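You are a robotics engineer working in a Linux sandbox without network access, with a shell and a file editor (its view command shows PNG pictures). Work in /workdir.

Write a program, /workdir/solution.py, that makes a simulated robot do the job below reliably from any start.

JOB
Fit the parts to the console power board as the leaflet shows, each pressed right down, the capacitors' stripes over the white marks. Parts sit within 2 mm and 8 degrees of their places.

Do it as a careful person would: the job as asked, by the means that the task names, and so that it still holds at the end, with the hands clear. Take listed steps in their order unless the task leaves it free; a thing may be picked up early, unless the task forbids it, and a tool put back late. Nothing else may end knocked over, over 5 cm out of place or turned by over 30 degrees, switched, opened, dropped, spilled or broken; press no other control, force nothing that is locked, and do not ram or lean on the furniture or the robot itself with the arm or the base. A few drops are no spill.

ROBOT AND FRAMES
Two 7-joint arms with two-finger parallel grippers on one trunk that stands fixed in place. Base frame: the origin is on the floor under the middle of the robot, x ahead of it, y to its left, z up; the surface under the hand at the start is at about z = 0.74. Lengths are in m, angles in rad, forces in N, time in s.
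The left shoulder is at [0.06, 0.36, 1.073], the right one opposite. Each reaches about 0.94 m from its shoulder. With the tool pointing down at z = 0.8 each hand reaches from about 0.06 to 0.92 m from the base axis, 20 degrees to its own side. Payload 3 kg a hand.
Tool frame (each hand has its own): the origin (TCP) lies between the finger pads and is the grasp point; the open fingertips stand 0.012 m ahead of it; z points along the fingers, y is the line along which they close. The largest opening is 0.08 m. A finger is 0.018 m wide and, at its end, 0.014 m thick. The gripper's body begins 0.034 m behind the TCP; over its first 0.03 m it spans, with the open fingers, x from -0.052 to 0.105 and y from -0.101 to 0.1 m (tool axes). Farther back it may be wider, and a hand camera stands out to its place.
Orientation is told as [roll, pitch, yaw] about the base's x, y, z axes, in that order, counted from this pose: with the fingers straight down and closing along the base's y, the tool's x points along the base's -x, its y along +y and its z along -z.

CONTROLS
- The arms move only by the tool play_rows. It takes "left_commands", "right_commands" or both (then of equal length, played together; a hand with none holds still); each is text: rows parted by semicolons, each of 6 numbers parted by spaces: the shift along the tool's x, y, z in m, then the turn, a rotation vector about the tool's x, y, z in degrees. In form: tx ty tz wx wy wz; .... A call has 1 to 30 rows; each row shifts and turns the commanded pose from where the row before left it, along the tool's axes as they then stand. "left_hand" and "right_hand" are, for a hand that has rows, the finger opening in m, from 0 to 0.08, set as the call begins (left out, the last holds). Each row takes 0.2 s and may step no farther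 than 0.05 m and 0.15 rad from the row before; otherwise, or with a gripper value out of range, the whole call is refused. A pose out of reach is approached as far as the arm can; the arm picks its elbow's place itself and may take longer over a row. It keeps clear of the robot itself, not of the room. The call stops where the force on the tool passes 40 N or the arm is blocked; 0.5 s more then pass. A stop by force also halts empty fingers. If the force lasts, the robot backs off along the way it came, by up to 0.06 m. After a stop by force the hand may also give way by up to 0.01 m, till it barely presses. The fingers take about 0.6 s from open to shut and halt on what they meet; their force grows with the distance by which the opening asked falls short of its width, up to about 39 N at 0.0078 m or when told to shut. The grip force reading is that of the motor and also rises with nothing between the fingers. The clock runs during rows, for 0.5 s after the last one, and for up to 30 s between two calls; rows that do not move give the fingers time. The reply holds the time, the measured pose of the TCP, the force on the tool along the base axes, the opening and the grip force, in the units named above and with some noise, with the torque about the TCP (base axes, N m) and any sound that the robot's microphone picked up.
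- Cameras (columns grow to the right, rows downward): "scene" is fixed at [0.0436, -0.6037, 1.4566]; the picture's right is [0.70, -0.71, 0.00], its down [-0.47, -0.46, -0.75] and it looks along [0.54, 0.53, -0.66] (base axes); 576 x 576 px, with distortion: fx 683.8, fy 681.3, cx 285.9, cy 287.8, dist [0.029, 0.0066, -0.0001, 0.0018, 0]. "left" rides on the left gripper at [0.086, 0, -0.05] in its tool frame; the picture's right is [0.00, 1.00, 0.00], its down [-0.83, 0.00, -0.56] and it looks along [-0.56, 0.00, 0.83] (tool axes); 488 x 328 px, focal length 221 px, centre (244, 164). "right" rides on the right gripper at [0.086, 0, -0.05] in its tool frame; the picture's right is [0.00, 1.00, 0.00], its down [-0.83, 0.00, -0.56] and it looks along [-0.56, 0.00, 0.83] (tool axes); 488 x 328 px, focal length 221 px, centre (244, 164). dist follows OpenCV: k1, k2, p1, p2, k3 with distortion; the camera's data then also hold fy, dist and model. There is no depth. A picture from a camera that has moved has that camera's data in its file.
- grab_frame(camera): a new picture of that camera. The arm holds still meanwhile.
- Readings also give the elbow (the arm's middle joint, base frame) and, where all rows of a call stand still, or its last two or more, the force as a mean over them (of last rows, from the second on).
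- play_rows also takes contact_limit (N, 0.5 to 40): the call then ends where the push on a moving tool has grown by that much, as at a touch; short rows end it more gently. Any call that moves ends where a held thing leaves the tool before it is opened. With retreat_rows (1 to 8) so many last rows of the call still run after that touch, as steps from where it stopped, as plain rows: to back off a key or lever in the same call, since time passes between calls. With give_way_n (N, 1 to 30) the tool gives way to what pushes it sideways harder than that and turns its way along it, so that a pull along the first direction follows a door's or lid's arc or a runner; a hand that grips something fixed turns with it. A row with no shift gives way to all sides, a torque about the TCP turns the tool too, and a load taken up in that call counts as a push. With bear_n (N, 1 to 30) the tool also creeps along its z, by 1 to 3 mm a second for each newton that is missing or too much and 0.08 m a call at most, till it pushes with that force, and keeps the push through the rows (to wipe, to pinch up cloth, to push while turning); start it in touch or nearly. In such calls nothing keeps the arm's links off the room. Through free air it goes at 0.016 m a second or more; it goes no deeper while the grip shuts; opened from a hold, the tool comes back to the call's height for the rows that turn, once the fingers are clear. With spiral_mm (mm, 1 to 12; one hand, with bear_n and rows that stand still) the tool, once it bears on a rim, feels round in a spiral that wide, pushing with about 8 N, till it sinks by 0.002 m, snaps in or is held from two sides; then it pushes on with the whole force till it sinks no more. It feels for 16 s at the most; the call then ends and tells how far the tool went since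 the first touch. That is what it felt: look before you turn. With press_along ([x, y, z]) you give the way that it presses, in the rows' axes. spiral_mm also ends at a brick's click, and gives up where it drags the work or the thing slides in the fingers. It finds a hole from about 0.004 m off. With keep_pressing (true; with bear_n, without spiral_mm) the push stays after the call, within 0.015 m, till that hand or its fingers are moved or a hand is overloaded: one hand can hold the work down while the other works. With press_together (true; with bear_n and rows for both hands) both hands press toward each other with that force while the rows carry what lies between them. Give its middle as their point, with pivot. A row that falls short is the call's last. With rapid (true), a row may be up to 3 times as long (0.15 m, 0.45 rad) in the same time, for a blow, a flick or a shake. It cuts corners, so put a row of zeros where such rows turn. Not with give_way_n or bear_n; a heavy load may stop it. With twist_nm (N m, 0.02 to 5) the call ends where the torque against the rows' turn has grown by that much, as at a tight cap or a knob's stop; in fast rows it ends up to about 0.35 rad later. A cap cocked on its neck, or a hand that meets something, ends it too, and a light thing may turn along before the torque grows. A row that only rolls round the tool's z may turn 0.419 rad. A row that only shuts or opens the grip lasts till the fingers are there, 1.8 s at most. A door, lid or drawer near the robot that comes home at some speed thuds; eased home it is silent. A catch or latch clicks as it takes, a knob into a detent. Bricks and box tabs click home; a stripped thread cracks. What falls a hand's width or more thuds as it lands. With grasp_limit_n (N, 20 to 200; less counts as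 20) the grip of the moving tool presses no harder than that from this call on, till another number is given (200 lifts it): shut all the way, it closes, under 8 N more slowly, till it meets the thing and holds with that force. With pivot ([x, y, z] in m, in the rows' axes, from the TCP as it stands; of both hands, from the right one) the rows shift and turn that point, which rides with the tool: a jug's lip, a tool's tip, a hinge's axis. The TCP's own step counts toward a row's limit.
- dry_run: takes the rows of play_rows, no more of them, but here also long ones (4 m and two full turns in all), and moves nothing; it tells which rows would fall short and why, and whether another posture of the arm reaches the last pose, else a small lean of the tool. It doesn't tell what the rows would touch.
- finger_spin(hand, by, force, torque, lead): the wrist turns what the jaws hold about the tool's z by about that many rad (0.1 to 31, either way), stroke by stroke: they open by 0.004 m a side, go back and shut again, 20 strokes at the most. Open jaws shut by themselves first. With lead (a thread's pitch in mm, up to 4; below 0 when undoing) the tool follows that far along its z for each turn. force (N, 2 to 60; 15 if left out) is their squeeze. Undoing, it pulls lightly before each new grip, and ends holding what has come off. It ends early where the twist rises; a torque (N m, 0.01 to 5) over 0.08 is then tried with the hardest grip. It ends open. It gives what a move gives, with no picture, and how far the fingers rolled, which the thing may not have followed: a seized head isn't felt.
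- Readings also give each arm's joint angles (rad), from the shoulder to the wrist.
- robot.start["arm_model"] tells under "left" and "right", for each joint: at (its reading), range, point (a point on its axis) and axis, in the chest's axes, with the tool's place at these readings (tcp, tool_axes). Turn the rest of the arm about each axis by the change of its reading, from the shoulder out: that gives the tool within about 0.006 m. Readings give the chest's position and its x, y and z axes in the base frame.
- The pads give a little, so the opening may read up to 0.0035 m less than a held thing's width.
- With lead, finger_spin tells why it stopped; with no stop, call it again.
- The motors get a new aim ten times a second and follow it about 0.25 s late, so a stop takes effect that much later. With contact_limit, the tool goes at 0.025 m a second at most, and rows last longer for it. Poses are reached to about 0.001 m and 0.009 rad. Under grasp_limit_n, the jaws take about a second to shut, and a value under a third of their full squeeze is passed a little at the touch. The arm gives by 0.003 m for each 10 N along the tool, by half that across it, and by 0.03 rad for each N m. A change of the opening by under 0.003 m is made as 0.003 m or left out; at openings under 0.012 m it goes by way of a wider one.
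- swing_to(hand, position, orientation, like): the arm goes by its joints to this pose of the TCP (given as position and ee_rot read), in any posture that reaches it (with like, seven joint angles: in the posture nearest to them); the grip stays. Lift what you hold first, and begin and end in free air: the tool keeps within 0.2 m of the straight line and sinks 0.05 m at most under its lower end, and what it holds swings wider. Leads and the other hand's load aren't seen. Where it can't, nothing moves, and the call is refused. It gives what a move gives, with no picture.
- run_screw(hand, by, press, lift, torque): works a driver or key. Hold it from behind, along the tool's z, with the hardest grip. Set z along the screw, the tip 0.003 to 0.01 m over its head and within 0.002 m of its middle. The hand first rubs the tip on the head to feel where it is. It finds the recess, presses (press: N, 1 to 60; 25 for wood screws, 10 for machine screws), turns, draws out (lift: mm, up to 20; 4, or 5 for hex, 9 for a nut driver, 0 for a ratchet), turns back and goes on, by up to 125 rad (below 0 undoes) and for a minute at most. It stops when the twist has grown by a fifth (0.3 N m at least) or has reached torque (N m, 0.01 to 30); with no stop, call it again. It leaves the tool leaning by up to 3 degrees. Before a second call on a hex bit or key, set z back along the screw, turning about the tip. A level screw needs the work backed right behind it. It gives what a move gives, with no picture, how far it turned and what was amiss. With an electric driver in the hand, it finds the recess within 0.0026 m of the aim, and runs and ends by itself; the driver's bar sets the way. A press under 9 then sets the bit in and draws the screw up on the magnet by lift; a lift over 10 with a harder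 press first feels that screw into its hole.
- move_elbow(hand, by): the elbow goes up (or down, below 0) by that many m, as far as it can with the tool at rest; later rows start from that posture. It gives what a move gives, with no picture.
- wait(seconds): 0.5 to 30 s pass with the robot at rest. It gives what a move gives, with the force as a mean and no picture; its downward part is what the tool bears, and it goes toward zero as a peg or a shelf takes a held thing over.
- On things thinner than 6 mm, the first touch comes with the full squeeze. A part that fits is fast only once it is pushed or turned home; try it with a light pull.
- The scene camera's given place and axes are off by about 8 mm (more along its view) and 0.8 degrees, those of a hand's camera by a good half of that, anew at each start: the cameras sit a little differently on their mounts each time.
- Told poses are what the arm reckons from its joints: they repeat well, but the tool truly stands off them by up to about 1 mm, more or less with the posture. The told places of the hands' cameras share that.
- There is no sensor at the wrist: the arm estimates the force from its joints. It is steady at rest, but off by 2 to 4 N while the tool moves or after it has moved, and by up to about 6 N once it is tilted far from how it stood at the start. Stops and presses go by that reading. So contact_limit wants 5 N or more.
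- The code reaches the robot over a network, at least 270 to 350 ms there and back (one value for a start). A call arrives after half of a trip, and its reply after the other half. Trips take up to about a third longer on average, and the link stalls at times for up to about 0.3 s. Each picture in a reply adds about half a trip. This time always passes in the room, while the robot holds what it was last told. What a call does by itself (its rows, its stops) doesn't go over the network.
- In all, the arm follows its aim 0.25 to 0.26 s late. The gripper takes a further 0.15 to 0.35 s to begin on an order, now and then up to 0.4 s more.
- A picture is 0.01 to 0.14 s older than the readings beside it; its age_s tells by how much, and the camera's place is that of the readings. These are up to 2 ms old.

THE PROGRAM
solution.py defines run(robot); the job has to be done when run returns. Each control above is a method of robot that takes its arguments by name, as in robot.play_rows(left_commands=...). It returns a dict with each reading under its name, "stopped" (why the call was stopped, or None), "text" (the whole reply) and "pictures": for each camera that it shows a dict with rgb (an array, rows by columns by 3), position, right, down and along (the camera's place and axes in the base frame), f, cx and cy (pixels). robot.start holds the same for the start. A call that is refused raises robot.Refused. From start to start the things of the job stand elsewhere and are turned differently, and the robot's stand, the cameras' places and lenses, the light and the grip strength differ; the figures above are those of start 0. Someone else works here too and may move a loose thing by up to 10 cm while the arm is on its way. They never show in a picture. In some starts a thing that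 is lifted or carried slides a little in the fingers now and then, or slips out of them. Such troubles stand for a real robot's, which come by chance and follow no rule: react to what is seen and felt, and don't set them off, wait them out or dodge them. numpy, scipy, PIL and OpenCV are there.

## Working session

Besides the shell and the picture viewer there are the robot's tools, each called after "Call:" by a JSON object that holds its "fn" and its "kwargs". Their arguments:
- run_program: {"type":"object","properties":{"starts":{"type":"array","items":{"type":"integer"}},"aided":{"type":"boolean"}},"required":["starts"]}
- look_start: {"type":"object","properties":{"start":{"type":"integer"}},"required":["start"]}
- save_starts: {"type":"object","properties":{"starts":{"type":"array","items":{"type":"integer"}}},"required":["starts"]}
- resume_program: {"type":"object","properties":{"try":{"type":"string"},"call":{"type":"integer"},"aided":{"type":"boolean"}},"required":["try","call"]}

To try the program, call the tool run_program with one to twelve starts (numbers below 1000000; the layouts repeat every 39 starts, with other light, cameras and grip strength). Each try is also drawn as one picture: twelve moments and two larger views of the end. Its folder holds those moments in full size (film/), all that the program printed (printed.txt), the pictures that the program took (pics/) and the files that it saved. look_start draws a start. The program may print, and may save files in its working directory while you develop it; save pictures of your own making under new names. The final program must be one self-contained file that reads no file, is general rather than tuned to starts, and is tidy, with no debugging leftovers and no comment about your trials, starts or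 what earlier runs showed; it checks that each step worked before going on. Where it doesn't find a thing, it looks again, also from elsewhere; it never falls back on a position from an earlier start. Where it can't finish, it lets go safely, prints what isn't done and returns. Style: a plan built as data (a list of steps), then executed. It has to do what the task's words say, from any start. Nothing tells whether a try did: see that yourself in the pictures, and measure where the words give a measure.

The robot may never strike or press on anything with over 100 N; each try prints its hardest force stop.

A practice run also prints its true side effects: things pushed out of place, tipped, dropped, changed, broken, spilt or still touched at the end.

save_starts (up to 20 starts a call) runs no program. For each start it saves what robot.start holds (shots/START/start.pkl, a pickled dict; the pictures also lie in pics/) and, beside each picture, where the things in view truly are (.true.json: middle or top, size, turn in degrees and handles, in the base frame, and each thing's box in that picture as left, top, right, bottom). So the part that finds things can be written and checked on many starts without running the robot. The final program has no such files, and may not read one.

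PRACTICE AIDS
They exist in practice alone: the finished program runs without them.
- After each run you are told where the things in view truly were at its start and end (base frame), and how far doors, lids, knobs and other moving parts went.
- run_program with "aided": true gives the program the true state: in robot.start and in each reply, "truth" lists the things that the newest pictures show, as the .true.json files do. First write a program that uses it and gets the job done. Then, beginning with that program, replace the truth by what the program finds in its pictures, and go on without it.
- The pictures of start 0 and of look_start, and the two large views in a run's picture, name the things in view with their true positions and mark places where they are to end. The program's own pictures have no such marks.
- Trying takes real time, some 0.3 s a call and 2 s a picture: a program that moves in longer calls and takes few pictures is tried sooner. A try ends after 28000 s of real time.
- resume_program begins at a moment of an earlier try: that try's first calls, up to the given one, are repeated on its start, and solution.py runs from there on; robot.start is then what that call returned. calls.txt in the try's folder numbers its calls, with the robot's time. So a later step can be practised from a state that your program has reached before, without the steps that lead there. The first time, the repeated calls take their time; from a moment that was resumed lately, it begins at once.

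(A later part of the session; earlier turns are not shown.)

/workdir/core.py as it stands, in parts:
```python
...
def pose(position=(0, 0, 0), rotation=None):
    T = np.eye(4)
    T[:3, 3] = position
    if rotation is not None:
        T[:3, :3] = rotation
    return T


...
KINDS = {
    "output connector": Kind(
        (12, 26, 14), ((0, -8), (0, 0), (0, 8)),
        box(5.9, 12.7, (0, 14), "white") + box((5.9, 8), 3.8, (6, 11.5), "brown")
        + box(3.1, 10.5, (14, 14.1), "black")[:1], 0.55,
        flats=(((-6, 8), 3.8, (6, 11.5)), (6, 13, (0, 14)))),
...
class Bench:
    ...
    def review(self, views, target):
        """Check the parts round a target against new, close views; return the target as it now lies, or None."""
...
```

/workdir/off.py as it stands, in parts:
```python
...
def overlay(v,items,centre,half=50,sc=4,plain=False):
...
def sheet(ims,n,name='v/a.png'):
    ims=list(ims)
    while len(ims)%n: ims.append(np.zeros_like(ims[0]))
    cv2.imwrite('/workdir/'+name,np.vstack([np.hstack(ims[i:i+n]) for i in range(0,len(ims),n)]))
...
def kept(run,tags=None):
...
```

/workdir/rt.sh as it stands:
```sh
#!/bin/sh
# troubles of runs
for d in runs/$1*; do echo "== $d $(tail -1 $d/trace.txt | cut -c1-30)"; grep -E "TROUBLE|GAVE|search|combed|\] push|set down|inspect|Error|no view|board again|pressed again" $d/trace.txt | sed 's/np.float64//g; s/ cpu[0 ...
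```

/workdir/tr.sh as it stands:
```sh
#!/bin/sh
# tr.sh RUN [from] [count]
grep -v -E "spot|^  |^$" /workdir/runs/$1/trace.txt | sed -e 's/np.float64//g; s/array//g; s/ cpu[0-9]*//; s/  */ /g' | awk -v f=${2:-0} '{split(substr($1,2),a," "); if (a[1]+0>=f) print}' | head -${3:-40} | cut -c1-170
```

```bash
cd /workdir && for s in 7 46 85 37; do echo == $s; sed 's/ cpu[0-9]*//; s/  */ /g' runs/016_start$s/trace.txt | grep -v settle | cut -c1-190 | head -22; done; for s in 23 15 21 29; do echo == $s; sed 's/ cpu[0-9]*//; s/  */ /g' runs/016_start$s/trace.txt | grep -v settle | cut -c1-90 | head -7; done
```

```text
== 7
[7 14s] gripped dF [0.1 1. 0.8] tool [ 0.1 -0.1 -1. ] 21.4 [0.644, 0.181, 0.772] 22.0 0 tray [0.625, 0.01, 0.767] -90.0 0
[8 16s] lift 2 dF [ 1.2 -0.2 -4.7] tool [ 0.1 -0.1 -1. ] 21.4 [0.644, 0.181, 0.773] 21.0 0 tray [0.625, 0.01, 0.767] -90.0 0
[9 18s] lift 4 dF [ 1.4 -0.7 -10.7] tool [ 0.1 -0.1 -1. ] 21.4 [0.644, 0.181, 0.773] 22.0 0 tray [0.625, 0.01, 0.767] -90.0 0
[10 23s] twist 0 h4 dF [ 0.6 -0.3 -11.7] tool [-0.3 -0.3 0.3] 21.4 [0.644, 0.181, 0.774] 22.0 0 tray [0.625, 0.01, 0.767] -90.0 0
[11 29s] twist 1 h4 dF [ 0.3 -0.1 -9.7] tool [ 0.1 -0.1 1.1] 21.4 [0.644, 0.181, 0.774] 21.0 0 tray [0.625, 0.01, 0.767] -90.0 0
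[12 35s] twist 2 h4 dF [ 0. -0.8 -7.7] tool [-0.1 -0.4 1.7] 21.4 [0.644, 0.181, 0.775] 22.0 0 tray [0.625, 0.01, 0.767] -90.0 0
[13 41s] rock 0 h4 dF [ 1.6 -1.1 -3.1] tool [ 0.9 -0.3 3.9] 21.1 [0.644, 0.181, 0.775] 21.0 2 tray [0.625, 0.01, 0.767] -90.0 0
[14 43s] up h6 dF [ 3.3 -1.7 -7.4] tool [ 0.5 -0.2 3.9] 21.1 [0.644, 0.181, 0.775] 21.0 1 tray [0.625, 0.01, 0.767] -90.0 0
[15 49s] rock 1 h6 dF [ 0.6 -1.1 -5.5] tool [ 0.8 -0.5 6. ] 21.1 [0.644, 0.181, 0.775] 20.0 1 tray [0.625, 0.01, 0.767] -90.0 0
[16 50s] up h8 dF [ 0.8 -1.3 -8.6] tool [ 0.8 -0.5 6.1] 21.1 [0.644, 0.181, 0.775] 20.0 1 tray [0.625, 0.01, 0.767] -90.0 0
[17 56s] rock 2 h8 dF [ 3.4 -1.6 -5.6] tool [ 0.7 -0.6 8.8] 21.0 [0.644, 0.181, 0.775] 19.0 1 tray [0.625, 0.01, 0.767] -90.0 0
[18 58s] up h10 dF [ 2.1 -1.1 -8.1] tool [ 0.7 -0.6 8.8] 21.0 [0.644, 0.181, 0.775] 19.0 1 tray [0.625, 0.01, 0.767] -90.0 0
[19 64s] wait 0 h10 dF [ 1.3 -0.3 -8.4] tool [ 0.7 -0.6 8.9] 21.0 [0.644, 0.181, 0.775] 19.0 1 tray [0.625, 0.01, 0.767] -90.0 0
[20 70s] wait 1 h10 dF [ 1.2 -0.5 -8.1] tool [ 0.7 -0.6 9. ] 21.0 [0.644, 0.181, 0.776] 19.0 1 tray [0.625, 0.01, 0.767] -90.0 0
[21 76s] wait 2 h10 dF [ 1.1 -0.4 -7.9] tool [ 0.7 -0.6 9.1] 21.0 [0.644, 0.181, 0.776] 19.0 1 tray [0.625, 0.01, 0.767] -90.0 0
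[22 78s] reply: stopped in row 3 (left hand): the force on the tool changed by as much as was asked; the commanded pose now li []
== 46
[7 14s] gripped dF [ 0.1 -0.2 0.2] tool [0.7 0.1 0.4] 21.3 [0.644, 0.181, 0.772] 21.0 0 tray [0.625, 0.01, 0.767] -90.0 0
[8 16s] lift 2 dF [ 1.2 -0.4 -5.1] tool [0.7 0.1 0.4] 21.3 [0.644, 0.181, 0.772] 21.0 0 tray [0.625, 0.01, 0.767] -90.0 0
[9 17s] lift 4 dF [ 1.4 -0.7 -11.3] tool [0.7 0.1 0.5] 21.3 [0.644, 0.181, 0.773] 21.0 0 tray [0.625, 0.01, 0.767] -90.0 0
[10 23s] rock 0 h4 dF [ 1.5 -1.2 -5.1] tool [0.9 0.3 4. ] 21.1 [0.644, 0.181, 0.773] 20.0 1 tray [0.625, 0.01, 0.767] -90.0 0
[11 25s] up h6 dF [ 2.1 -1.3 -10.2] tool [0.9 0.2 4.1] 21.1 [0.644, 0.181, 0.773] 20.0 1 tray [0.625, 0.01, 0.767] -90.0 0
[12 31s] rock 1 h6 dF [ 2.5 -1.8 -3.9] tool [1.2 0. 7. ] 20.8 [0.644, 0.181, 0.773] 17.0 1 tray [0.625, 0.01, 0.767] -90.0 0
[13 32s] up h8 dF [ 1.8 -1.5 -8.2] tool [1.2 0. 7. ] 20.8 [0.644, 0.181, 0.773] 17.0 1 tray [0.625, 0.01, 0.767] -90.0 0
[14 38s] rock 2 h8 dF [ 3.2 -1.9 -4.1] tool [ 1.3 -0.3 10.6] 20.8 [0.644, 0.181, 0.773] 13.0 1 tray [0.625, 0.01, 0.767] -90.0 0
[15 40s] up h10 dF [ 2.1 -1.5 -8.4] tool [ 1.3 -0.3 10.7] 20.8 [0.644, 0.181, 0.773] 13.0 1 tray [0.625, 0.01, 0.767] -90.0 0
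[16 46s] wait 0 h10 dF [ 0.7 -1.2 -8.6] tool [ 1.4 -0.3 10.8] 20.8 [0.644, 0.181, 0.773] 13.0 1 tray [0.625, 0.01, 0.767] -90.0 0
[17 51s] wait 1 h10 dF [ 1. -1.2 -8.4] tool [ 1.4 -0.3 10.9] 20.8 [0.644, 0.181, 0.773] 13.0 1 tray [0.625, 0.01, 0.767] -90.0 0
[18 57s] wait 2 h10 dF [ 0.7 -1.1 -8.4] tool [ 1.4 -0.3 10.9] 20.8 [0.644, 0.181, 0.773] 13.0 1 tray [0.625, 0.01, 0.767] -90.0 0
[19 63s] twist 0 h10 dF [ 0.9 -0.1 -5.1] tool [ 1.4 0. 11.4] 20.8 [0.644, 0.181, 0.774] 13.0 1 tray [0.625, 0.01, 0.767] -90.0 0
[20 64s] up h12 dF [ 1.6 -0.6 -10.1] tool [ 1.3 0. 11.4] 20.8 [0.644, 0.181, 0.774] 13.0 1 tray [0.625, 0.01, 0.767] -90.0 0
[21 70s] twist 1 h12 dF [ 0.8 -0.8 -7.3] tool [ 1.1 0.1 12.4] 20.8 [0.644, 0.181, 0.774] 13.0 1 tray [0.625, 0.01, 0.767] -90.0 0
[22 76s] twist 2 h12 dF [ 0.3 -0.1 -5.2] tool [ 1. 0.1 13. ] 20.8 [0.644, 0.181, 0.775] 13.0 1 tray [0.625, 0.01, 0.767] -90.0 0
[23 78s] up h14 dF [ 0.9 -0.8 -10.3] tool [ 1. 0.1 13. ] 20.8 [0.644, 0.181, 0.775] 13.0 1 tray [0.625, 0.01, 0.767] -90.0 0
[24 80s] reply: stopped in row 4 (left hand): the force on the tool changed by as much as was asked; the commanded pose now li []
== 85
[6 13s] gripped dF [-0.2 -0.6 -0.2] tool [-0.3 -0.3 -0.4] 21.1 [0.644, 0.181, 0.772] 21.0 0 tray [0.625, 0.01, 0.767] -90.0 0
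[7 14s] lift 2 dF [ 0.8 -0.9 -5.5] tool [-0.3 -0.3 -0.3] 21.1 [0.644, 0.181, 0.772] 21.0 0 tray [0.625, 0.01, 0.767] -90.0 0
[8 16s] lift 4 dF [ 1.3 -1.3 -11.2] tool [-0.3 -0.3 -0.3] 21.1 [0.644, 0.181, 0.773] 21.0 0 tray [0.625, 0.01, 0.767] -90.0 0
[9 22s] wait 0 h4 dF [ 0. -1. -15.2] tool [-0.2 -0.3 -0.2] 21.1 [0.644, 0.181, 0.773] 21.0 0 tray [0.625, 0.01, 0.767] -90.0 0
[10 27s] wait 1 h4 dF [ -0.1 -1.1 -14.6] tool [-0.2 -0.3 0. ] 21.1 [0.644, 0.181, 0.773] 21.0 0 tray [0.625, 0.01, 0.767] -90.0 0
[11 33s] wait 2 h4 dF [ 0. -1. -14.2] tool [-0.2 -0.3 0.1] 21.1 [0.644, 0.181, 0.773] 21.0 0 tray [0.625, 0.01, 0.767] -90.0 0
[12 38s] twist 0 h4 dF [ -1.1 -0.3 -11. ] tool [0. 0.2 1.2] 21.1 [0.644, 0.182, 0.774] 22.0 0 tray [0.625, 0.011, 0.767] -90.0 0
[13 44s] twist 1 h4 dF [-1. -1. -8.7] tool [-0.2 0.3 1.8] 21.1 [0.644, 0.182, 0.775] 22.0 0 tray [0.625, 0.011, 0.767] -90.0 0
[14 50s] twist 2 h4 dF [-0.4 -1.7 -5.1] tool [-0.1 0. 2.4] 21.1 [0.644, 0.182, 0.775] 21.0 0 tray [0.625, 0.011, 0.767] -90.0 0
[15 51s] up h6 dF [ 0.7 -1.9 -9.9] tool [-0.1 0. 2.5] 21.1 [0.644, 0.182, 0.775] 21.0 0 tray [0.625, 0.011, 0.767] -90.0 0
[16 57s] rock 0 h6 dF [ 1.6 -2.6 -8.1] tool [0.2 0.2 4.4] 20.8 [0.644, 0.182, 0.776] 21.0 1 tray [0.625, 0.011, 0.767] -90.0 0
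[17 63s] rock 1 h6 dF [ 2.3 -1.2 -9. ] tool [0.4 0.3 5.5] 20.8 [0.644, 0.182, 0.776] 21.0 1 tray [0.625, 0.011, 0.767] -90.0 0
[18 68s] rock 2 h6 dF [ 2.2 -1.1 -6.4] tool [1. 0.2 6.7] 20.8 [0.644, 0.182, 0.776] 20.0 2 tray [0.625, 0.011, 0.767] -90.0 0
[19 70s] reply: stopped in row 2 (left hand): the force on the tool changed by as much as was asked; the commanded pose now li []
== 37
[6 13s] gripped dF [-0.2 0.2 0. ] tool [ 0. 0.2 -0.2] 21.4 [0.477, -0.22, 0.772] -1.0 0 tray [0.475, -0.04, 0.767] -90.0 0
[7 15s] lift 2 dF [ 0.8 0.9 -6. ] tool [-0.1 0.2 -0.2] 21.4 [0.477, -0.22, 0.772] -1.0 0 tray [0.475, -0.04, 0.767] -90.0 0
[8 17s] lift 4 dF [ 0.7 1.4 -12.5] tool [-0.1 0.2 -0.2] 21.4 [0.477, -0.22, 0.773] -1.0 0 tray [0.475, -0.04, 0.767] -90.0 0
[9 23s] twist 0 h4 dF [ -0.5 1.9 -15. ] tool [ 0.1 -0.4 0.8] 21.4 [0.477, -0.22, 0.774] -1.0 0 tray [0.475, -0.041, 0.767] -90.0 0
[10 29s] twist 1 h4 dF [ -0.9 -0.1 -10.5] tool [ 0.1 -0.3 1.7] 21.4 [0.477, -0.22, 0.774] -1.0 1 tray [0.475, -0.041, 0.767] -90.0 0
[11 34s] twist 2 h4 dF [ 1.5 1.2 -11.1] tool [ 0.2 -0.5 2.2] 21.4 [0.477, -0.22, 0.775] -1.0 1 tray [0.475, -0.041, 0.767] -90.0 0
[12 40s] rock 0 h4 dF [ 2.8 0.9 -8.4] tool [-0.1 -0.1 3.6] 21.1 [0.477, -0.22, 0.775] -3.0 1 tray [0.475, -0.041, 0.767] -90.0 0
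[13 46s] rock 1 h4 dF [ 0.1 1.3 -8. ] tool [-0.2 -0.1 4.8] 21.1 [0.477, -0.22, 0.776] -7.0 2 tray [0.475, -0.041, 0.767] -90.0 0
[14 52s] rock 2 h4 dF [ 2.3 0.6 -5. ] tool [ 0. -0.4 5.4] 21.1 [0.477, -0.22, 0.776] -10.0 2 tray [0.475, -0.041, 0.767] -90.0 0
[15 54s] up h6 dF [ 2.4 2.1 -10.6] tool [ 0. -0.4 5.5] 21.1 [0.477, -0.22, 0.776] -10.0 2 tray [0.475, -0.041, 0.767] -90.0 0
[16 59s] wait 0 h6 dF [ 1.4 1.9 -10.8] tool [ 0. -0.4 5.6] 21.1 [0.477, -0.22, 0.776] -10.0 2 tray [0.475, -0.041, 0.767] -90.0 0
[17 65s] wait 1 h6 dF [ 1.6 1.7 -10.6] tool [ 0. -0.4 5.7] 21.1 [0.477, -0.22, 0.776] -10.0 2 tray [0.475, -0.041, 0.767] -90.0 0
[18 71s] wait 2 h6 dF [ 1.6 1.4 -10.5] tool [ 0. -0.4 5.7] 21.1 [0.477, -0.22, 0.776] -10.0 2 tray [0.475, -0.041, 0.767] -90.0 0
[19 73s] reply: stopped in row 2 (right hand): the force on the tool changed by as much as was asked; the commanded pose now l []
== 23
[6 13s] gripped dF [ 0.5 -0.7 0.7] tool [0.3 0.1 0.3] 21.1 [0.528, -0.167, 0.772] 164.0 0 
[7 15s] lift 2 dF [-0.5 -0.1 0.3] tool [0.1 0.2 1.7] 21.1 [0.528, -0.167, 0.773] 165.0 0 t
[8 16s] lift 4 dF [-1.3 -0.5 -0.3] tool [0.3 0.1 4. ] 21.1 [0.528, -0.167, 0.775] 165.0 0 
[9 18s] lift 6 dF [-1.1 -0.2 -2.1] tool [0.3 0.1 5.6] 21.1 [0.528, -0.167, 0.777] 165.0 0 
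[10 20s] lift 8 dF [-1.4 -0.6 -1.5] tool [0.3 0. 7.4] 21.1 [0.528, -0.167, 0.779] 165.0 0 
[11 22s] lift 20 dF [ 0.9 -2.1 -0.7] tool [-0.3 0.2 20. ] 21.1 [0.528, -0.167, 0.791] 165.
== 15
[7 14s] gripped dF [-0.3 -0.2 -0.5] tool [-0.4 0.4 0.1] 25.5 [0.471, 0.083, 0.766] -126.0 
[8 16s] lift 2 dF [-0.5 -0.3 -1.3] tool [-0.6 0.6 2.1] 25.5 [0.471, 0.083, 0.768] -126.0 6
[9 17s] lift 4 dF [-1.2 -0.4 -0.7] tool [-0.5 0.5 4.1] 25.5 [0.471, 0.083, 0.77] -126.0 6 
[10 19s] lift 6 dF [-1.1 0.5 -0.8] tool [-0.4 0.7 5.9] 25.5 [0.471, 0.083, 0.772] -126.0 6
[11 21s] lift 8 dF [-0.7 0.4 -1.4] tool [-0.3 0.7 7.9] 25.5 [0.471, 0.083, 0.774] -126.0 6
[12 22s] lift 20 dF [ 0.3 1.6 -0.3] tool [-0.5 0.9 20. ] 25.5 [0.471, 0.083, 0.786] -126.0
== 21
[7 14s] gripped dF [0. 0.2 0. ] tool [-0.3 0.3 -0.8] 29.6 [0.549, -0.196, 0.767] -169.0 4 
[8 15s] lift 2 dF [-0.8 -0.3 -1.5] tool [-0.1 0.3 1.5] 29.6 [0.549, -0.196, 0.769] -169.0 
[9 17s] lift 4 dF [ 0.1 0.3 -0.3] tool [-0.2 0.4 3.1] 29.6 [0.549, -0.196, 0.77] -169.0 4 
[10 19s] lift 6 dF [ 0.4 0.7 -1.7] tool [-0.2 0.4 5.3] 29.6 [0.549, -0.196, 0.773] -169.0 
[11 21s] lift 8 dF [ 0.1 -1.1 -1.3] tool [-0.1 0.2 7.5] 29.6 [0.549, -0.196, 0.775] -169.0
[12 22s] lift 20 dF [-0.5 1. -1.6] tool [-0.8 0.1 19.9] 29.6 [0.548, -0.197, 0.787] -169.0
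== 29
[5 12s] gripped dF [0.3 0. 1. ] tool [0. 0.1 0.5] 29.4 [0.47, -0.193, 0.766] 13.0 4 tray [
[6 14s] lift 2 dF [0.7 0.1 0.4] tool [-0.4 -0.2 2.4] 29.4 [0.47, -0.193, 0.768] 13.0 4 tra
[7 16s] lift 4 dF [0.9 1.1 0.1] tool [-0.2 -0.3 4.2] 29.4 [0.47, -0.193, 0.77] 13.0 4 tray
[8 17s] lift 6 dF [ 0.3 -0.5 -0.4] tool [-0.1 -0.1 6.1] 29.4 [0.47, -0.193, 0.772] 13.0 4 
[9 19s] lift 8 dF [0.4 0.6 0. ] tool [-0.3 -0.2 7.9] 29.4 [0.47, -0.193, 0.774] 13.0 4 tra
[10 21s] lift 20 dF [-0.8 0.7 -0.7] tool [-0.7 -0.3 20.3] 29.4 [0.47, -0.193, 0.786] 13.0 
[11 24s] reply: stopped in row 6 (right hand): the force on the tool changed by as much as
```

```bash
cd /workdir && cat t42.py; ./tr.sh 015_start7 0 60 | cut -c1-150 | grep -v -E "meet|hand over|FITTED" | head -30; cat off.py | head -70
```

```text
from off import *
core.trace=lambda *a:0
run,call,place=sys.argv[1],int(sys.argv[2]),sys.argv[3]
st=readlog(run)[0][2]; arms=[Arm(h,st) for h in HANDS]
tag,c,V,th=[k for k in kept(run,['review']) if k[1]==call][0]
B=th['bench']; part=B.candidates(PLACES[place][0])[0] if len(sys.argv)<5 else min(B.loose,key=lambda p:np.linalg.norm(p.middle-th['before'].middle))
part=B.review(V,part)
P=Planner(B,arms,place,2.5)
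print(part.pose, apply(inverse(B.tray),part.middle)*1e3, (inverse(B.tray)@B.leaflet)[:3,3]*1e3)
ob=B.obstacles(part)
for sh,m in((False,1.4e-3),(True,0)):
    G=table_grasps(part,sh); R=with_room(G,part.pose,ob,PICK_PLAYS,m)
    print(len(G),len(R),[len(within_reach(a,R,part.pose)) for a in arms])
body=part_solids(part.name); floor,raised=body.at(part.pose).extent(Z)[0],shifted(part.pose,2*MM*Z)
print('tight',gaps(body,raised,ob))
for h,pen in push_headings(part):
    print(round(h),pen,[round(gaps(body,shifted(raised,s*5*MM*turn(Z,h)@X),ob)[0]*1e3,1) for s in range(0,10)])
    for k in PUSHING_TIPS:
        poses,costs=pushers(part,h,*k); free=gaps(HAND_BODY+finger_solids(k[0]),poses,ob,3*MM)>2*MM
        print('    ',len(poses),free.sum(),[round(min([a.strain_at(T) for T in poses[free][::10]],default=9),2) for a in arms], round(P.cost(part,shifted(part.pose,.05*turn(Z,h)@X)),1))
[69 85s] board [664.94 10.1 766.15] [ 0.02 -0. -89.98] 13 [(([ 1.32, 4.63, -7.11, -5.76, 8.87, 1.74]), ([0.14, 0.3 , 0.24])), (([ 2.3 , -2.89, -3.27, 
[69 85s] tray [ 0. -40.71 -17.99 -0.29 -0.23 0. ] leaflet [ 0.71 121.19 -26.04 -0.29 -0.23 4.36]
[77 122s] spin 501 417 179 had 0 now 84
[77 122s] ends 501 385 had 0 now 116
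[77 122s] review output connector [ 536.3 -242.73 754.58] [ 1. 0.01 -0.04] 240 0.51 False 84
[77 122s] fetch J2 2.5 right (([9., 0., 9.]), ([-1., 0., -0.]), (1.0), (0.04))
[82 135s] hover [ 0.42 -0.47 0.01] 1.0 310 0.67
[84 139s] close in [-0.3 -0.32 0.15]
[85 141s] grip 25.8 of 26.0
[86 144s] set down 0.0 [ 58. -75. 6.] ((90.0), ([ 0., -0., 0.]))
[100 172s] spin 552 465 179 had 0 now 87
[100 172s] ends 552 369 had 0 now 182
[100 172s] review output connector [550. -48.26 753.8 ] [ 1. -0.02 0.01] 262 0.57 False 87
[100 172s] fetch J2 1.1 left (([10.3 , -0. , 4.63]), ([-0.98, 0. , 0.21]), (0.9), (0.036))
[103 178s] hover [-0.1 -0.09 0. ] 0.0 212 0.47
[105 181s] settle [ 0.06 1.11 -0.71 -0.3 -0.2 0. ] [ 0.08 -0.41 0.28 0.19 0.09 -0.11]
[106 183s] close in [ 0.12 -0.59 -0.49]
[107 184s] settle [ 0.12 -0.59 -0.49 0.22 0.09 0.01] [-0.03 0.3 0.68 0.22 0.09 0.01]
[108 185s] settle [-0.03 0.3 0.68 0.22 0.09 0.01] [-0.41 0.42 -0.57 -0.27 -0.2 0.11]
[109 187s] grip 25.8 of 26.0
[118 202s] spin 275 254 180 had 87 now 102
[118 202s] ends 275 201 had 182 now 154
[118 202s] measure [ 0.17 0.34 -0.08] [ 0.53 -0.61 -0.77] 138 0.45
[122 208s] settle [-1.09 0.17 -0.04 -0.12 0.3 -0.14] [ 0.51 0.03 0.3 0.16 -0.04 0.07]
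[123 210s] close in [ 0.41 -0.46 0.67]
[124 211s] settle [ 0.41 -0.46 0.67 0.16 -0.1 -0.03] [ 0.11 0.71 -0.29 0.16 -0.04 0.07]
[125 212s] settle [ 0.11 0.71 -0.29 0.16 -0.04 0.07] [ 0.31 -0.07 0.55 0.16 -0.04 0.07]
[126 214s] grip 13.3 of 14.0
[134 236s] slide 3.3 [0.41 0.12 1.31] [-0.03 3.55 0.01] 0.57
[134 236s] mark L1 [-0.14 -0.01] 0.82 0.22
import pickle, time, sys
from core import *
import core
np.set_printoptions(precision=2,suppress=True,linewidth=170)
def mkview(c,r):
    p=r['pictures'][c]; rd=r['read']
    R=np.column_stack([p['right'],p['down'],p['along']]); u,_,vt=np.linalg.svd(R)
    told=pose(p['position'],u@vt)
    tool=pose(rd[c+'_position'],Rotation.from_euler('xyz',rd[c+'_ee_rot']).as_matrix()@FINGERS_DOWN)
    return View(c,p['rgb'],np.array([p['f'],p['cx'],p['cy']]),told,tool,rd[c+'_opening'])
def load(run):
    L=pickle.load(open(f'/workdir/runs/{run}/log.pkl','rb'))
    return [(t,mkview(c,r),r) for t,c,r in L if c!='scene']
def calib(L,verbose=False):
    V=[v for t,v,r in L if t=='board']
    t0=time.time(); board,sc=search_board(V[0],0.765)
    if verbose: print('search',board[:3,3]*1e3,np.degrees(np.arctan2(board[1,0],board[0,0])),sc,time.time()-t0)
    S=[]
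    for v in V:
        s=sight_board(v,board)
        if s: S.append((v,s[0],s[1]))
        if verbose: print(v.hand,s and (len(s[0]),s[2][:3,3]*1e3,np.std(v.project(apply(s[2],s[0]))[0]-s[1]).round(2)))
    if verbose: print(time.time()-t0)
    board,m=calibrate(S,board)
    for t,v,r in L: v.camera=v.told@m[v.hand]
    for h in HANDS:
        if any(v.hand==h for v in V):
            card=mat_colour([v for v in V if v.hand==h])
            for t,v,r in L:
                if v.hand==h: v.colours=balanced(v.rgb,card,True)
    if verbose: print('board',board[:3,3]*1e3,np.degrees(to_vector(board)[3:]),{h:to_vector(x)*[1e3,1e3,1e3,57.3,57.3,57.3] for h,x in m.items()},time.time()-t0)
    return board,m,S
def overlay(v,items,centre,half=50,sc=4,plain=False):
    u=np.round(v.project(centre)[0]).astype(int); x0,y0=u[0]-half,u[1]-half
    M=np.array([[sc,0,(0.5-x0)*sc-0.5],[0,sc,(0.5-y0)*sc-0.5]],float)
    im=cv2.warpAffine(v.rgb,M,(2*half*sc,2*half*sc),flags=cv2.INTER_CUBIC)
    im=(255*(im/255.)**0.7).astype(np.uint8)[...,::-1].copy()
    if not plain:
      for shape,T in items:
        lab,_=draw(shape,inverse(v.camera)@T,v.lens,(x0,y0,2*half,2*half),sc)
        e=(lab!=np.roll(lab,1,0))|(lab!=np.roll(lab,1,1))
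        im[e]=(0.35*im[e]+0.65*np.array((255,0,255))).astype(np.uint8)
    return cv2.rotate(im,cv2.ROTATE_180)
def sheet(ims,n,name='v/a.png'):
    ims=list(ims)
    while len(ims)%n: ims.append(np.zeros_like(ims[0]))
    cv2.imwrite('/workdir/'+name,np.vstack([np.hstack(ims[i:i+n]) for i in range(0,len(ims),n)]))
def readlog(run):
    out=[]
    with open(f'/workdir/runs/{run}/log.pkl','rb') as f:
        while True:
            try: out.append(pickle.load(f))
            except EOFError: return out
def unpack(r):
    r=dict(r); r['pictures']={c:{**p,'rgb':cv2.imdecode(p['rgb'],1)} for c,p in r.get('pictures',{}).items()}
    return r
class Replay:
    class Refused(Exception): pass
    def __init__(s,run,strict=True):
        s.log=readlog(run); s.start=unpack(s.log[0][2]); s.i=0; s.strict=strict
    def __getattr__(s,name):
        def call(**a):
            s.i+=1
            if s.i>=len(s.log): raise KeyboardInterrupt('end of log')
            n,b,r=s.log[s.i]
            if n!=name or (s.strict and a!=b): raise KeyboardInterrupt(f'diverged at {s.i}: {n} {str(b)[:100]} / {name} {str(a)[:100]}')
            if 'refused' in r: raise s.Refused(r['refused'])
            return unpack(r)
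        return call
def views_of(run):
```

```bash
cd /workdir && grep -E "fetch C1|TROUBLE|push|GAVE|review film" runs/015_start7/trace.txt | sed 's/np.float64//g; s/array//g; s/ cpu[0-9]*//' | head -12 | cut -c1-160; cat sk.py; sed -n 70,120p off.py
```

```text
[198 360s]   review film capacitor [ 786.84 -217.23  749.71] [0.31 0.95 0.07] 427 0.73 False 999
[198 360s] fetch C1 inf None None
[198 360s]   push would cost inf
[198 360s] TROUBLE the film capacitor cannot be got at
[205 386s]   review film capacitor [ 786.77 -217.24  749.59] [0.29 0.95 0.06] 442 0.73 False 999
[205 386s] fetch C1 inf None None
[205 386s]   push would cost inf
[205 386s] TROUBLE the film capacitor cannot be got at
[211 409s]   review film capacitor [ 786.87 -217.15  749.71] [0.34 0.94 0.07] 407 0.69 False 999
[211 409s] fetch C1 inf None None
[211 409s]   push would cost inf
[211 409s] TROUBLE the film capacitor cannot be got at
# sk.py RUN TAG [calls..]: overlay kept fits
from off import *
import os
run,tag=sys.argv[1:3]; calls=[int(a) for a in sys.argv[3:]]
ims=[]
for t,call,V,th in kept(run,[tag]):
    if calls and call not in calls: continue
    p=th.get(os.environ.get('W','after'),th.get('before'))
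    for v in V:
        ims.append(overlay(v,[],p.middle,50,3,True)); ims.append(overlay(v,[(KINDS[p.name].shape,p.pose)],p.middle,50,3))
        cv2.putText(ims[-2],str(call),(3,14),0,0.5,(0,255,255))
sheet(ims[:16],4)
def views_of(run):
    out=[];last=None
    for i,(n,a,r) in enumerate(readlog(run)):
        if n=='grab_frame':
            v=mkview(a['camera'],{**unpack(r),'read':last}); v.call=i; out.append(v)
        elif 'left_position' in r: last=r
    return out
def truth_of(run):
    D={}
    for n,a,r in readlog(run):
        for t in r.get('truth',[]):
            old=[k for k in D if k[0]==t['name'] and np.linalg.norm(np.subtract(k[1],t['centre']))<0.015]
            for k in old: del D[k]
            D[t['name'],tuple(t['centre'])]=t
    return list(D.values())
import zlib
def kept(run,tags=None):
    log=readlog(run); out=[]
    with open(f'/workdir/runs/{run}/keep.pkl','rb') as f:
        while True:
            try: tag,call,slim,things=pickle.loads(zlib.decompress(pickle.load(f)))
            except EOFError: return out
            if tags and tag not in tags: continue
            V=[]
            for d in slim:
                c,card,even=d.pop('call'),d.pop('card'),d.pop('even'); d.pop('told',0)
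                v=View(**d); v.rgb=cv2.imdecode(log[c][2]['pictures'][v.hand]['rgb'],1); v.hidden=v.hidden.astype(np.float32)
                v.colours=balanced(v.rgb,card,even); v.call=c; v.card=card; v.truth=log[c][2].get('truth'); V.append(v)
            for k,t in things.items():
                if isinstance(t,dict) and 'name' in t: things[k]=mkpart(t)
                elif isinstance(t,dict) and 'board' in t:
                    B=Bench(t['board']); vars(B).update(t); B.loose=[mkpart(p) for p in t['loose']]; things[k]=B
            out.append((tag,call,V,things))
def mkpart(d): return Part(**{k:v for k,v in d.items() if k in Part.__dataclass_fields__})
```

```bash
cd /workdir && python3 sk.py 015_start7 review 198 && python3 t42.py 015_start7 198 C1
```

```text
[[-0.92  0.32 -0.23  0.79]
 [-0.24  0.01  0.97 -0.23]
 [ 0.31  0.95  0.07  0.75]
 [ 0.    0.    0.    1.  ]] [227.38 162.51   1.56] [  0.7 161.9  -8. ]
1098 0 [0, 0]
1260 0 [0, 0]
tight [0.]
103 0 [np.float64(1.6), np.float64(-0.6), np.float64(-5.4), np.float64(-5.8), np.float64(-6.1), np.float64(-6.4), np.float64(-6.4), np.float64(-5.8), np.float64(-5.9), np.float64(-9.2)]
     1148 380 [inf, np.float64(0.0)] inf
     1152 186 [inf, np.float64(0.0)] inf
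     1152 158 [inf, np.float64(0.0)] inf
193 0 [np.float64(1.6), np.float64(0.2), np.float64(-1.3), np.float64(-2.9), np.float64(-4.5), np.float64(-6.0), np.float64(-6.4), np.float64(-6.4), np.float64(-6.4), np.float64(-6.4)]
     1172 6 [inf, np.float64(0.0)] inf
     1176 10 [inf, np.float64(0.0)] inf
     1176 10 [inf, np.float64(0.0)] inf
283 0 [np.float64(1.6), np.float64(1.6), np.float64(1.6), np.float64(1.6), np.float64(1.6), np.float64(1.6), np.float64(1.6), np.float64(1.6), np.float64(1.6), np.float64(1.6)]
     1068 1 [inf, np.float64(0.0)] inf
     1079 18 [inf, np.float64(0.0)] inf
     1079 20 [inf, np.float64(0.0)] inf
373 0 [np.float64(1.6), np.float64(1.6), np.float64(1.6), np.float64(1.0), np.float64(-0.2), np.float64(-1.3), np.float64(-2.4), np.float64(-3.6), np.float64(-4.7), np.float64(-5.5)]
     1108 153 [inf, np.float64(0.0)] inf
     1115 98 [inf, np.float64(0.0)] inf
     1115 138 [inf, np.float64(0.0)] inf
148 1 [np.float64(1.6), np.float64(0.4), np.float64(-1.0), np.float64(-2.3), np.float64(-3.7), np.float64(-5.1), np.float64(-6.3), np.float64(-6.4), np.float64(-6.4), np.float64(-6.4)]
     1200 104 [inf, np.float64(0.0)] inf
     1200 64 [inf, np.float64(0.0)] inf
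     1200 25 [inf, np.float64(0.0)] inf
238 1 [np.float64(1.6), np.float64(1.0), np.float64(0.1), np.float64(-0.7), np.float64(-1.6), np.float64(-2.4), np.float64(-3.3), np.float64(-4.1), np.float64(-5.0), np.float64(-5.8)]
     1172 0 [9, 9] 6.2
     1178 0 [9, 9] 6.2
     1178 0 [9, 9] 6.2
328 1 [np.float64(1.6), np.float64(1.6), np.float64(1.6), np.float64(1.6), np.float64(1.6), np.float64(1.6), np.float64(1.6), np.float64(1.6), np.float64(1.6), np.float64(1.6)]
     1084 12 [inf, np.float64(0.0)] inf
     1100 69 [inf, np.float64(0.0)] inf
     1100 60 [inf, np.float64(0.0)] inf
418 1 [np.float64(1.6), np.float64(0.1), np.float64(-4.1), np.float64(-6.4), np.float64(-10.0), np.float64(-12.9), np.float64(-10.4), np.float64(-7.9), np.float64(-6.4), np.float64(-6.4)]
     1130 188 [inf, np.float64(0.0)] inf
     1139 116 [inf, np.float64(0.0)] inf
     1139 92 [inf, np.float64(0.0)] inf
```

View /workdir/v/a.png

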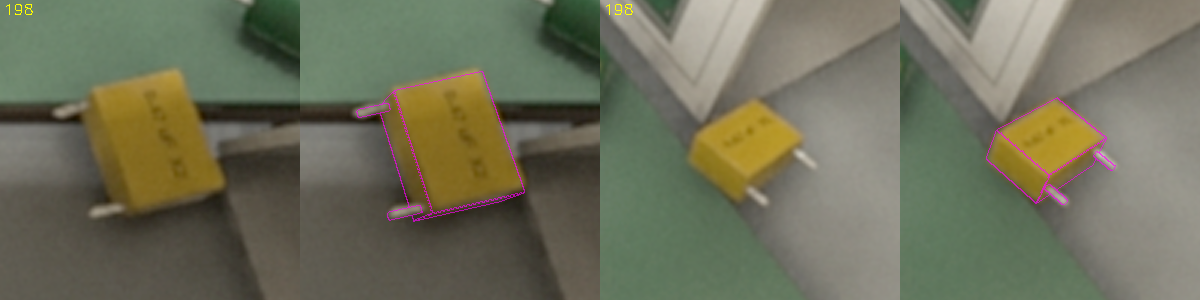

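```bash
cd /workdir && for x in "11 140 16" "13 112 16"; do set -- $x; echo == $1; ./tr.sh 015_start$1 $2 60 | grep -v -E "settle|mark|spin|ends" | head -$3; done; ./rt.sh 015_start 110 12 | grep -v -E "start7" | head -70
```

```text
== 11
[147 253s] review mains connector [636.74 236.46 758.79] [-0.24 -0.06 -0.97] 186 0.36 False 9
[147 253s] fetch J1 1.8 left (([-0. , -0. , -7.5]), ([0., 0., 1.]), (0.24), (0.032))
[151 270s] hover [-0.06 -1.15 -0.01] 1.4 192 0.42
[155 276s] close in [0.29 0.26 0.65]
[158 280s] grip 21.9 of 18.0
[160 284s] TROUBLE the fingers did not meet the part
[166 291s] review mains connector [637.46 237.22 756.65] [ 1. 0.03 -0. ] 226 0.45 False 183
[166 291s] fetch J1 4.2 left (([15. , 0. , 0.5]), ([-1., 0., -0.]), (0.23), (0.03))
[169 299s] hover [-0.16 -0.51 0.02] 0.7 266 0.51
[173 305s] close in [-0.07 0.91 0.08]
[176 309s] grip 23.2 of 24.0
[177 311s] set down 0.0 [ 0. -100. 9.] ((-90.0), ([ 0., -0., 0.]))
[192 343s] review mains connector [423.67 10.55 757. ] [1. 0.01 0.01] 242 0.47 False 319
[192 343s] fetch J1 0.4 right (([ 8.8 , -0. , 3.13]), ([-0.98, 0. , 0.21]), (0.91), (0.038))
[195 351s] hover [ 0.25 -0.69 0. ] 0.1 338 0.65
[199 357s] close in [ 0.49 -0.03 -0.84]
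== 13
[121 205s] review mains connector [279.81 221.53 756.61] [ 0.07 -0.09 0.99] 131 0.25 False 24
[121 205s] fetch J1 1.0 right (([ 0., 0., 16.]), ([ 0., 0., -1.]), (1.0), (0.032))
[124 212s] hover [-0.31 0.97 0.01] 2.3 190 0.41
[127 218s] close in [-0.35 -0.74 -0.03]
[130 222s] grip 22.1 of 18.0
[132 226s] TROUBLE the fingers did not meet the part
[140 246s] review mains connector [280.04 225.72 756.72] [-0.12 -0.1 -0.99] 144 0.27 False 19
[140 246s] fetch J1 0.9 right (([-0., 0., 2.]), ([0., 0., 1.]), (1.0), (0.038))
[143 256s] hover [0.89 0.2 0.03] 1.9 237 0.46
[146 262s] close in [0.35 0.07 0.91]
[149 266s] grip 23.5 of 24.0
[150 268s] meet [ 0. -60. 180.]
[159 287s] measure [ -2.58 -0.04 179.88] [ 0.06 1.6 -0.71] 210 0.53
[159 287s] hand over [ 0. 0. 14.5] [ 1. -0. 0.] 1.0
[164 294s] reply: stopped in row 5 (left hand): the force on the tool changed by as much as was asked; the commanded pose now li []
[164 294s] close in [ 0.05 0.1 -7.62]
== runs/015_start11 [813 1562s cpu202] end
[129 213s] push left [-12.8   78.97   0.  ] ((9.206614279976666), array([ 0., -0.,  0.])) 0.0
[160 284s] TROUBLE the fingers did not meet the part
[177 311s] set down 0.0 [   0. -100.    9.] ((-90.0), array([ 0., -0.,  0.]))
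[252 443s] set down 0.0 [ 116.  -100.     5.5] ((90.0), array([ 0., -0.,  0.]))
[462 838s] set down 0.0 [-290.   20.    8.] ((0.0), array([ 0., -0.,  0.]))
[592 1108s] push left [ -4.11 -19.57   0.  ] ((-101.8457575541467), array([ 0., -0.,  0.])) 0.0
[613 1160s] push left [ -2.72 -19.81   0.  ] ((-97.82421529498463), array([ 0., -0.,  0.])) 0.0
== runs/015_start12 [804 1556s cpu218] end
[83 126s] set down 0.0 [  0. -75.   6.] ((90.0), array([ 0., -0.,  0.]))
[198 340s] push right [-47.64 -15.18   0.  ] ((17.67350300914711), array([ 0.16, -0.5 ,  0.  ])) 0.08
[229 412s] set down 0.0 [-29.  -75.    5.5] ((-90.0), array([ 0.42,  0.  , -0.  ]))
[319 585s] TROUBLE the part is not where it was
[505 964s] TROUBLE the part has moved
[511 976s] push left [-34.77   3.97   0.  ] ((173.4796768321754), array([ 0., -0.,  0.])) 0.0
[572 1112s] push right [ 32.66 -12.57   0.  ] ((-21.056117609900625), array([ 0., -0.,  0.])) 0.0
[639 1236s] TROUBLE the part is not where it was
[748 1444s] set down 0.0 [-290.   20.   11.] ((0.0), array([ 0., -0.,  0.]))
== runs/015_start13 [709 1377s cpu164] end
[132 226s] TROUBLE the fingers did not meet the part
[166 298s] TROUBLE the fingers met something on their way
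[166 298s] set down 2.1 [   0.   -100.      9.03] ((180.0), array([-0.  , -0.87,  0.  ]))
[435 810s] set down 0.0 [ -29. -100.    8.] ((-45.0), array([ 0., -0.,  0.]))
[649 1255s] TROUBLE the part is not where it was
== runs/015_start2 [707 1396s cpu172] end
[318 586s] TROUBLE the part has moved
[325 603s] TROUBLE the part is not where it was
[412 781s] push right [ -5.14 -19.33   0.  ] ((-14.884553129528797), array([ 0., -0.,  0.])) 0.0
[559 1101s] TROUBLE the pins did not find their holes
[559 1101s] inspect [  0. -60. 120.] 4
[647 1272s] set down 0.0 [-87. -75.  11.] ((0.0), array([ 0., -0.,  0.]))
== runs/015_start3 [731 1492s cpu225] end
[75 124s] TROUBLE the part is not where it was
[418 786s] push left [-10.76 -16.86   0.  ] ((-122.55987986611035), array([ 0., -0.,  0.])) 0.08
[441 856s] TROUBLE the fingers met something on their way
[451 896s] TROUBLE the part has moved
[469 951s] set down 0.0 [-290.   20.    8.] ((-90.0), array([ 0.42,  0.  , -0.  ]))
[529 1077s] push right [  0.37 -50.     0.  ] ((0.4284635032851582), array([ 0., -0.,  0.])) 0.0
== runs/015_start5 [763 1545s cpu166] end
[136 228s] set down 0.0 [-29. -75.   9.] ((90.0), array([-0.63,  0.  ,  0.  ]))
[138 236s] TROUBLE the part slipped out of the left hand
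[138 236s] search round mains connector [345.98  48.53 748.38]
[176 323s] TROUBLE the part sits otherwise in the fingers than was planned
[176 323s] set down 2.0 [290.  20.  12.] ((0.0), array([ 0.  ,  0.87, -0.  ]))
[398 778s]   no view: the left arm fell short of its goal
[482 956s] TROUBLE the part has moved
[499 998s] TROUBLE the fingers met something on their way
[562 1127s] set down 0.0 [   0. -100.    8.] ((-90.0), array([ 0.21,  0.  , -0.  ]))
[86 144s] set down 0.0 [ 58. -75.   6.] ((90.0), array([ 0., -0.,  0.]))
[198 360s] TROUBLE the film capacitor cannot be got at
[394 1120s] GAVE UP the film capacitor did not go into C1
[744 1817s] TROUBLE the part has slid in the fingers
[744 1817s] inspect [185.  40. 120.] 4
[746 1822s] TROUBLE the part slipped out of the left hand
[746 1822s] search round large capacitor [ 656.84 -101.6   748.15]
[773 1874s] TROUBLE the part is not where it was
[794 1931s] TROUBLE the fingers met something on their way
[800 1942s] TROUBLE the part is not where it was
[829 2016s] TROUBLE the fingers met something on their way
[868 2100s] TROUBLE the part has moved
== runs/015_start9 [741 1420s cpu180] end
[177 301s] TROUBLE the part slipped out of the right hand
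[178 303s] search round film capacitor [ 540.9  -235.38  747.75]
[206 355s] set down 0.1 [  0.  -75.    5.5] ((90.0), array([-0.42,  0.  ,  0.  ]))
[488 888s] push left [-34.55   5.57   0.  ] ((-99.16143015939154), array([ 0., -0.,  0.])) 0.0
[613 1155s] TROUBLE the part has slid in the fingers
[613 1155s] inspect [185.  40. 120.] 4
[655 1252s] set down 0.0 [ 29. -75.  11.] ((45.0), array([ 0., -0.,  0.]))
[682 1311s] TROUBLE the part slipped out of the right hand
[682 1311s] search round large capacitor [ 465.3  -196.38  747.75]
```

```bash
cd /workdir && cat > t44.py <<'E'
# t44.py RUN CALL: redo a review, show result and truth
from off import *
ims=[]
for run,call in zip(sys.argv[1::2],sys.argv[2::2]):
    tag,c,V,th=[k for k in kept(run,['review']) if k[1]==int(call)][0]
    B=th['bench']; part=min(B.loose,key=lambda p:np.linalg.norm(p.middle-th['before'].middle))
    print('before',part.name,part.middle*1e3,part.pose[2,:3])
    p=B.review(V,part) or part
    for t in V[0].truth or []:
        if np.linalg.norm(np.subtract(t['centre'],p.middle))<0.03: print({k:t[k] for k in ('name','centre','yaw','tilt')})
    for v in V:
        ims+= [overlay(v,[],p.middle,50,3,True), overlay(v,[(KINDS[p.name].shape,p.pose)],p.middle,50,3)]
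sheet(ims,4)
E
python3 t44.py 015_start11 147 015_start13 121 015_start13 140 | sed 's/np.float64//g'
```

```text
before mains connector [636.45 235.28 757.83] [1.   0.01 0.  ]
  spot [680.36 263.43 756.15] 1 ('mains connector', array([679.69, 274.97, 753.35]), 17, (0.03), False)
  spot [702.46 231.51 756.15] 2 ('bridge rectifier', array([703.93, 229.75, 754.02]), -1, (-0.01), False)
  spot [546.44 236.98 756.15] 1 ('mains connector', array([542.14, 238.27, 767.54]), 92, (0.17), False)
  spot [562.75 145.03 756.15] 1 ('bridge rectifier', array([567.79, 140.83, 758.28]), -108, (-0.25), False)
  spot [678.52 215.43 756.15] 2 ('bridge rectifier', array([689.39, 225.16, 760.35]), -7, (-0.04), False)
  spot [726.15 323.59 756.15] 1 ('transistor heat sink', array([712.7 , 311.3 , 760.84]), 15, (0.03), False)
  spot [550.64 178.99 756.15] 2 None
  spot [616.24 297.22 756.15] 2 ('mains connector', array([603.63, 289.56, 765.11]), -49, (-0.08), True)
    spin 325 316 179 had 0 now 9
    ends 325 315 had 0 now 10
  review mains connector [636.74 236.46 758.79] [-0.24 -0.06 -0.97] 186 0.36 False 9
{'name': 'mains connector', 'centre': [0.638, 0.231, 0.757], 'yaw': -52.0, 'tilt': 90}
{'name': 'small capacitor', 'centre': [0.628, 0.258, 0.756], 'yaw': 86.0, 'tilt': 90}
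before mains connector [280.3  222.13 758.65] [-0.   -0.01  1.  ]
  spot [356.69 136.48 755.67] 2 ('bridge rectifier', array([346.08, 139.89, 760.01]), 3, (0.01), False)
  spot [331.98 292.37 755.67] 1 ('bridge rectifier', array([331.65, 291.31, 748.72]), 22, (0.12), False)
  spot [266.61 154.07 755.67] 2 ('transistor heat sink', array([255.51, 128.87, 751.55]), -1, (-0.0), False)
  spot [268.06 274.07 755.67] 2 ('bridge rectifier', array([268.98, 266.18, 752.17]), -59, (-0.21), False)
    spin 244 254 180 had 0 now -10
    ends 254 263 had 0 now -9
    spin 263 239 178 had 0 now 24
  review mains connector [279.81 221.53 756.61] [ 0.07 -0.09  0.99] 131 0.25 False 24
{'name': 'mains connector', 'centre': [0.281, 0.219, 0.757], 'yaw': -179.0, 'tilt': 90}
before mains connector [279.5  222.5  756.62] [ 0.07 -0.09  0.99]
  spot [353.91 134.84 755.67] 2 ('transistor heat sink', array([330.06, 122.15, 756.37]), 6, (0.01), False)
  spot [255.73 172.39 755.67] 2 ('bridge rectifier', array([266.84, 180.6 , 753.46]), -42, (-0.18), False)
    spin 229 248 180 had 0 now -19
    ends 248 247 had 0 now 1
  review mains connector [280.04 225.72 756.72] [-0.12 -0.1  -0.99] 144 0.27 False 19
{'name': 'mains connector', 'centre': [0.281, 0.223, 0.757], 'yaw': -177.0, 'tilt': 90}
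```

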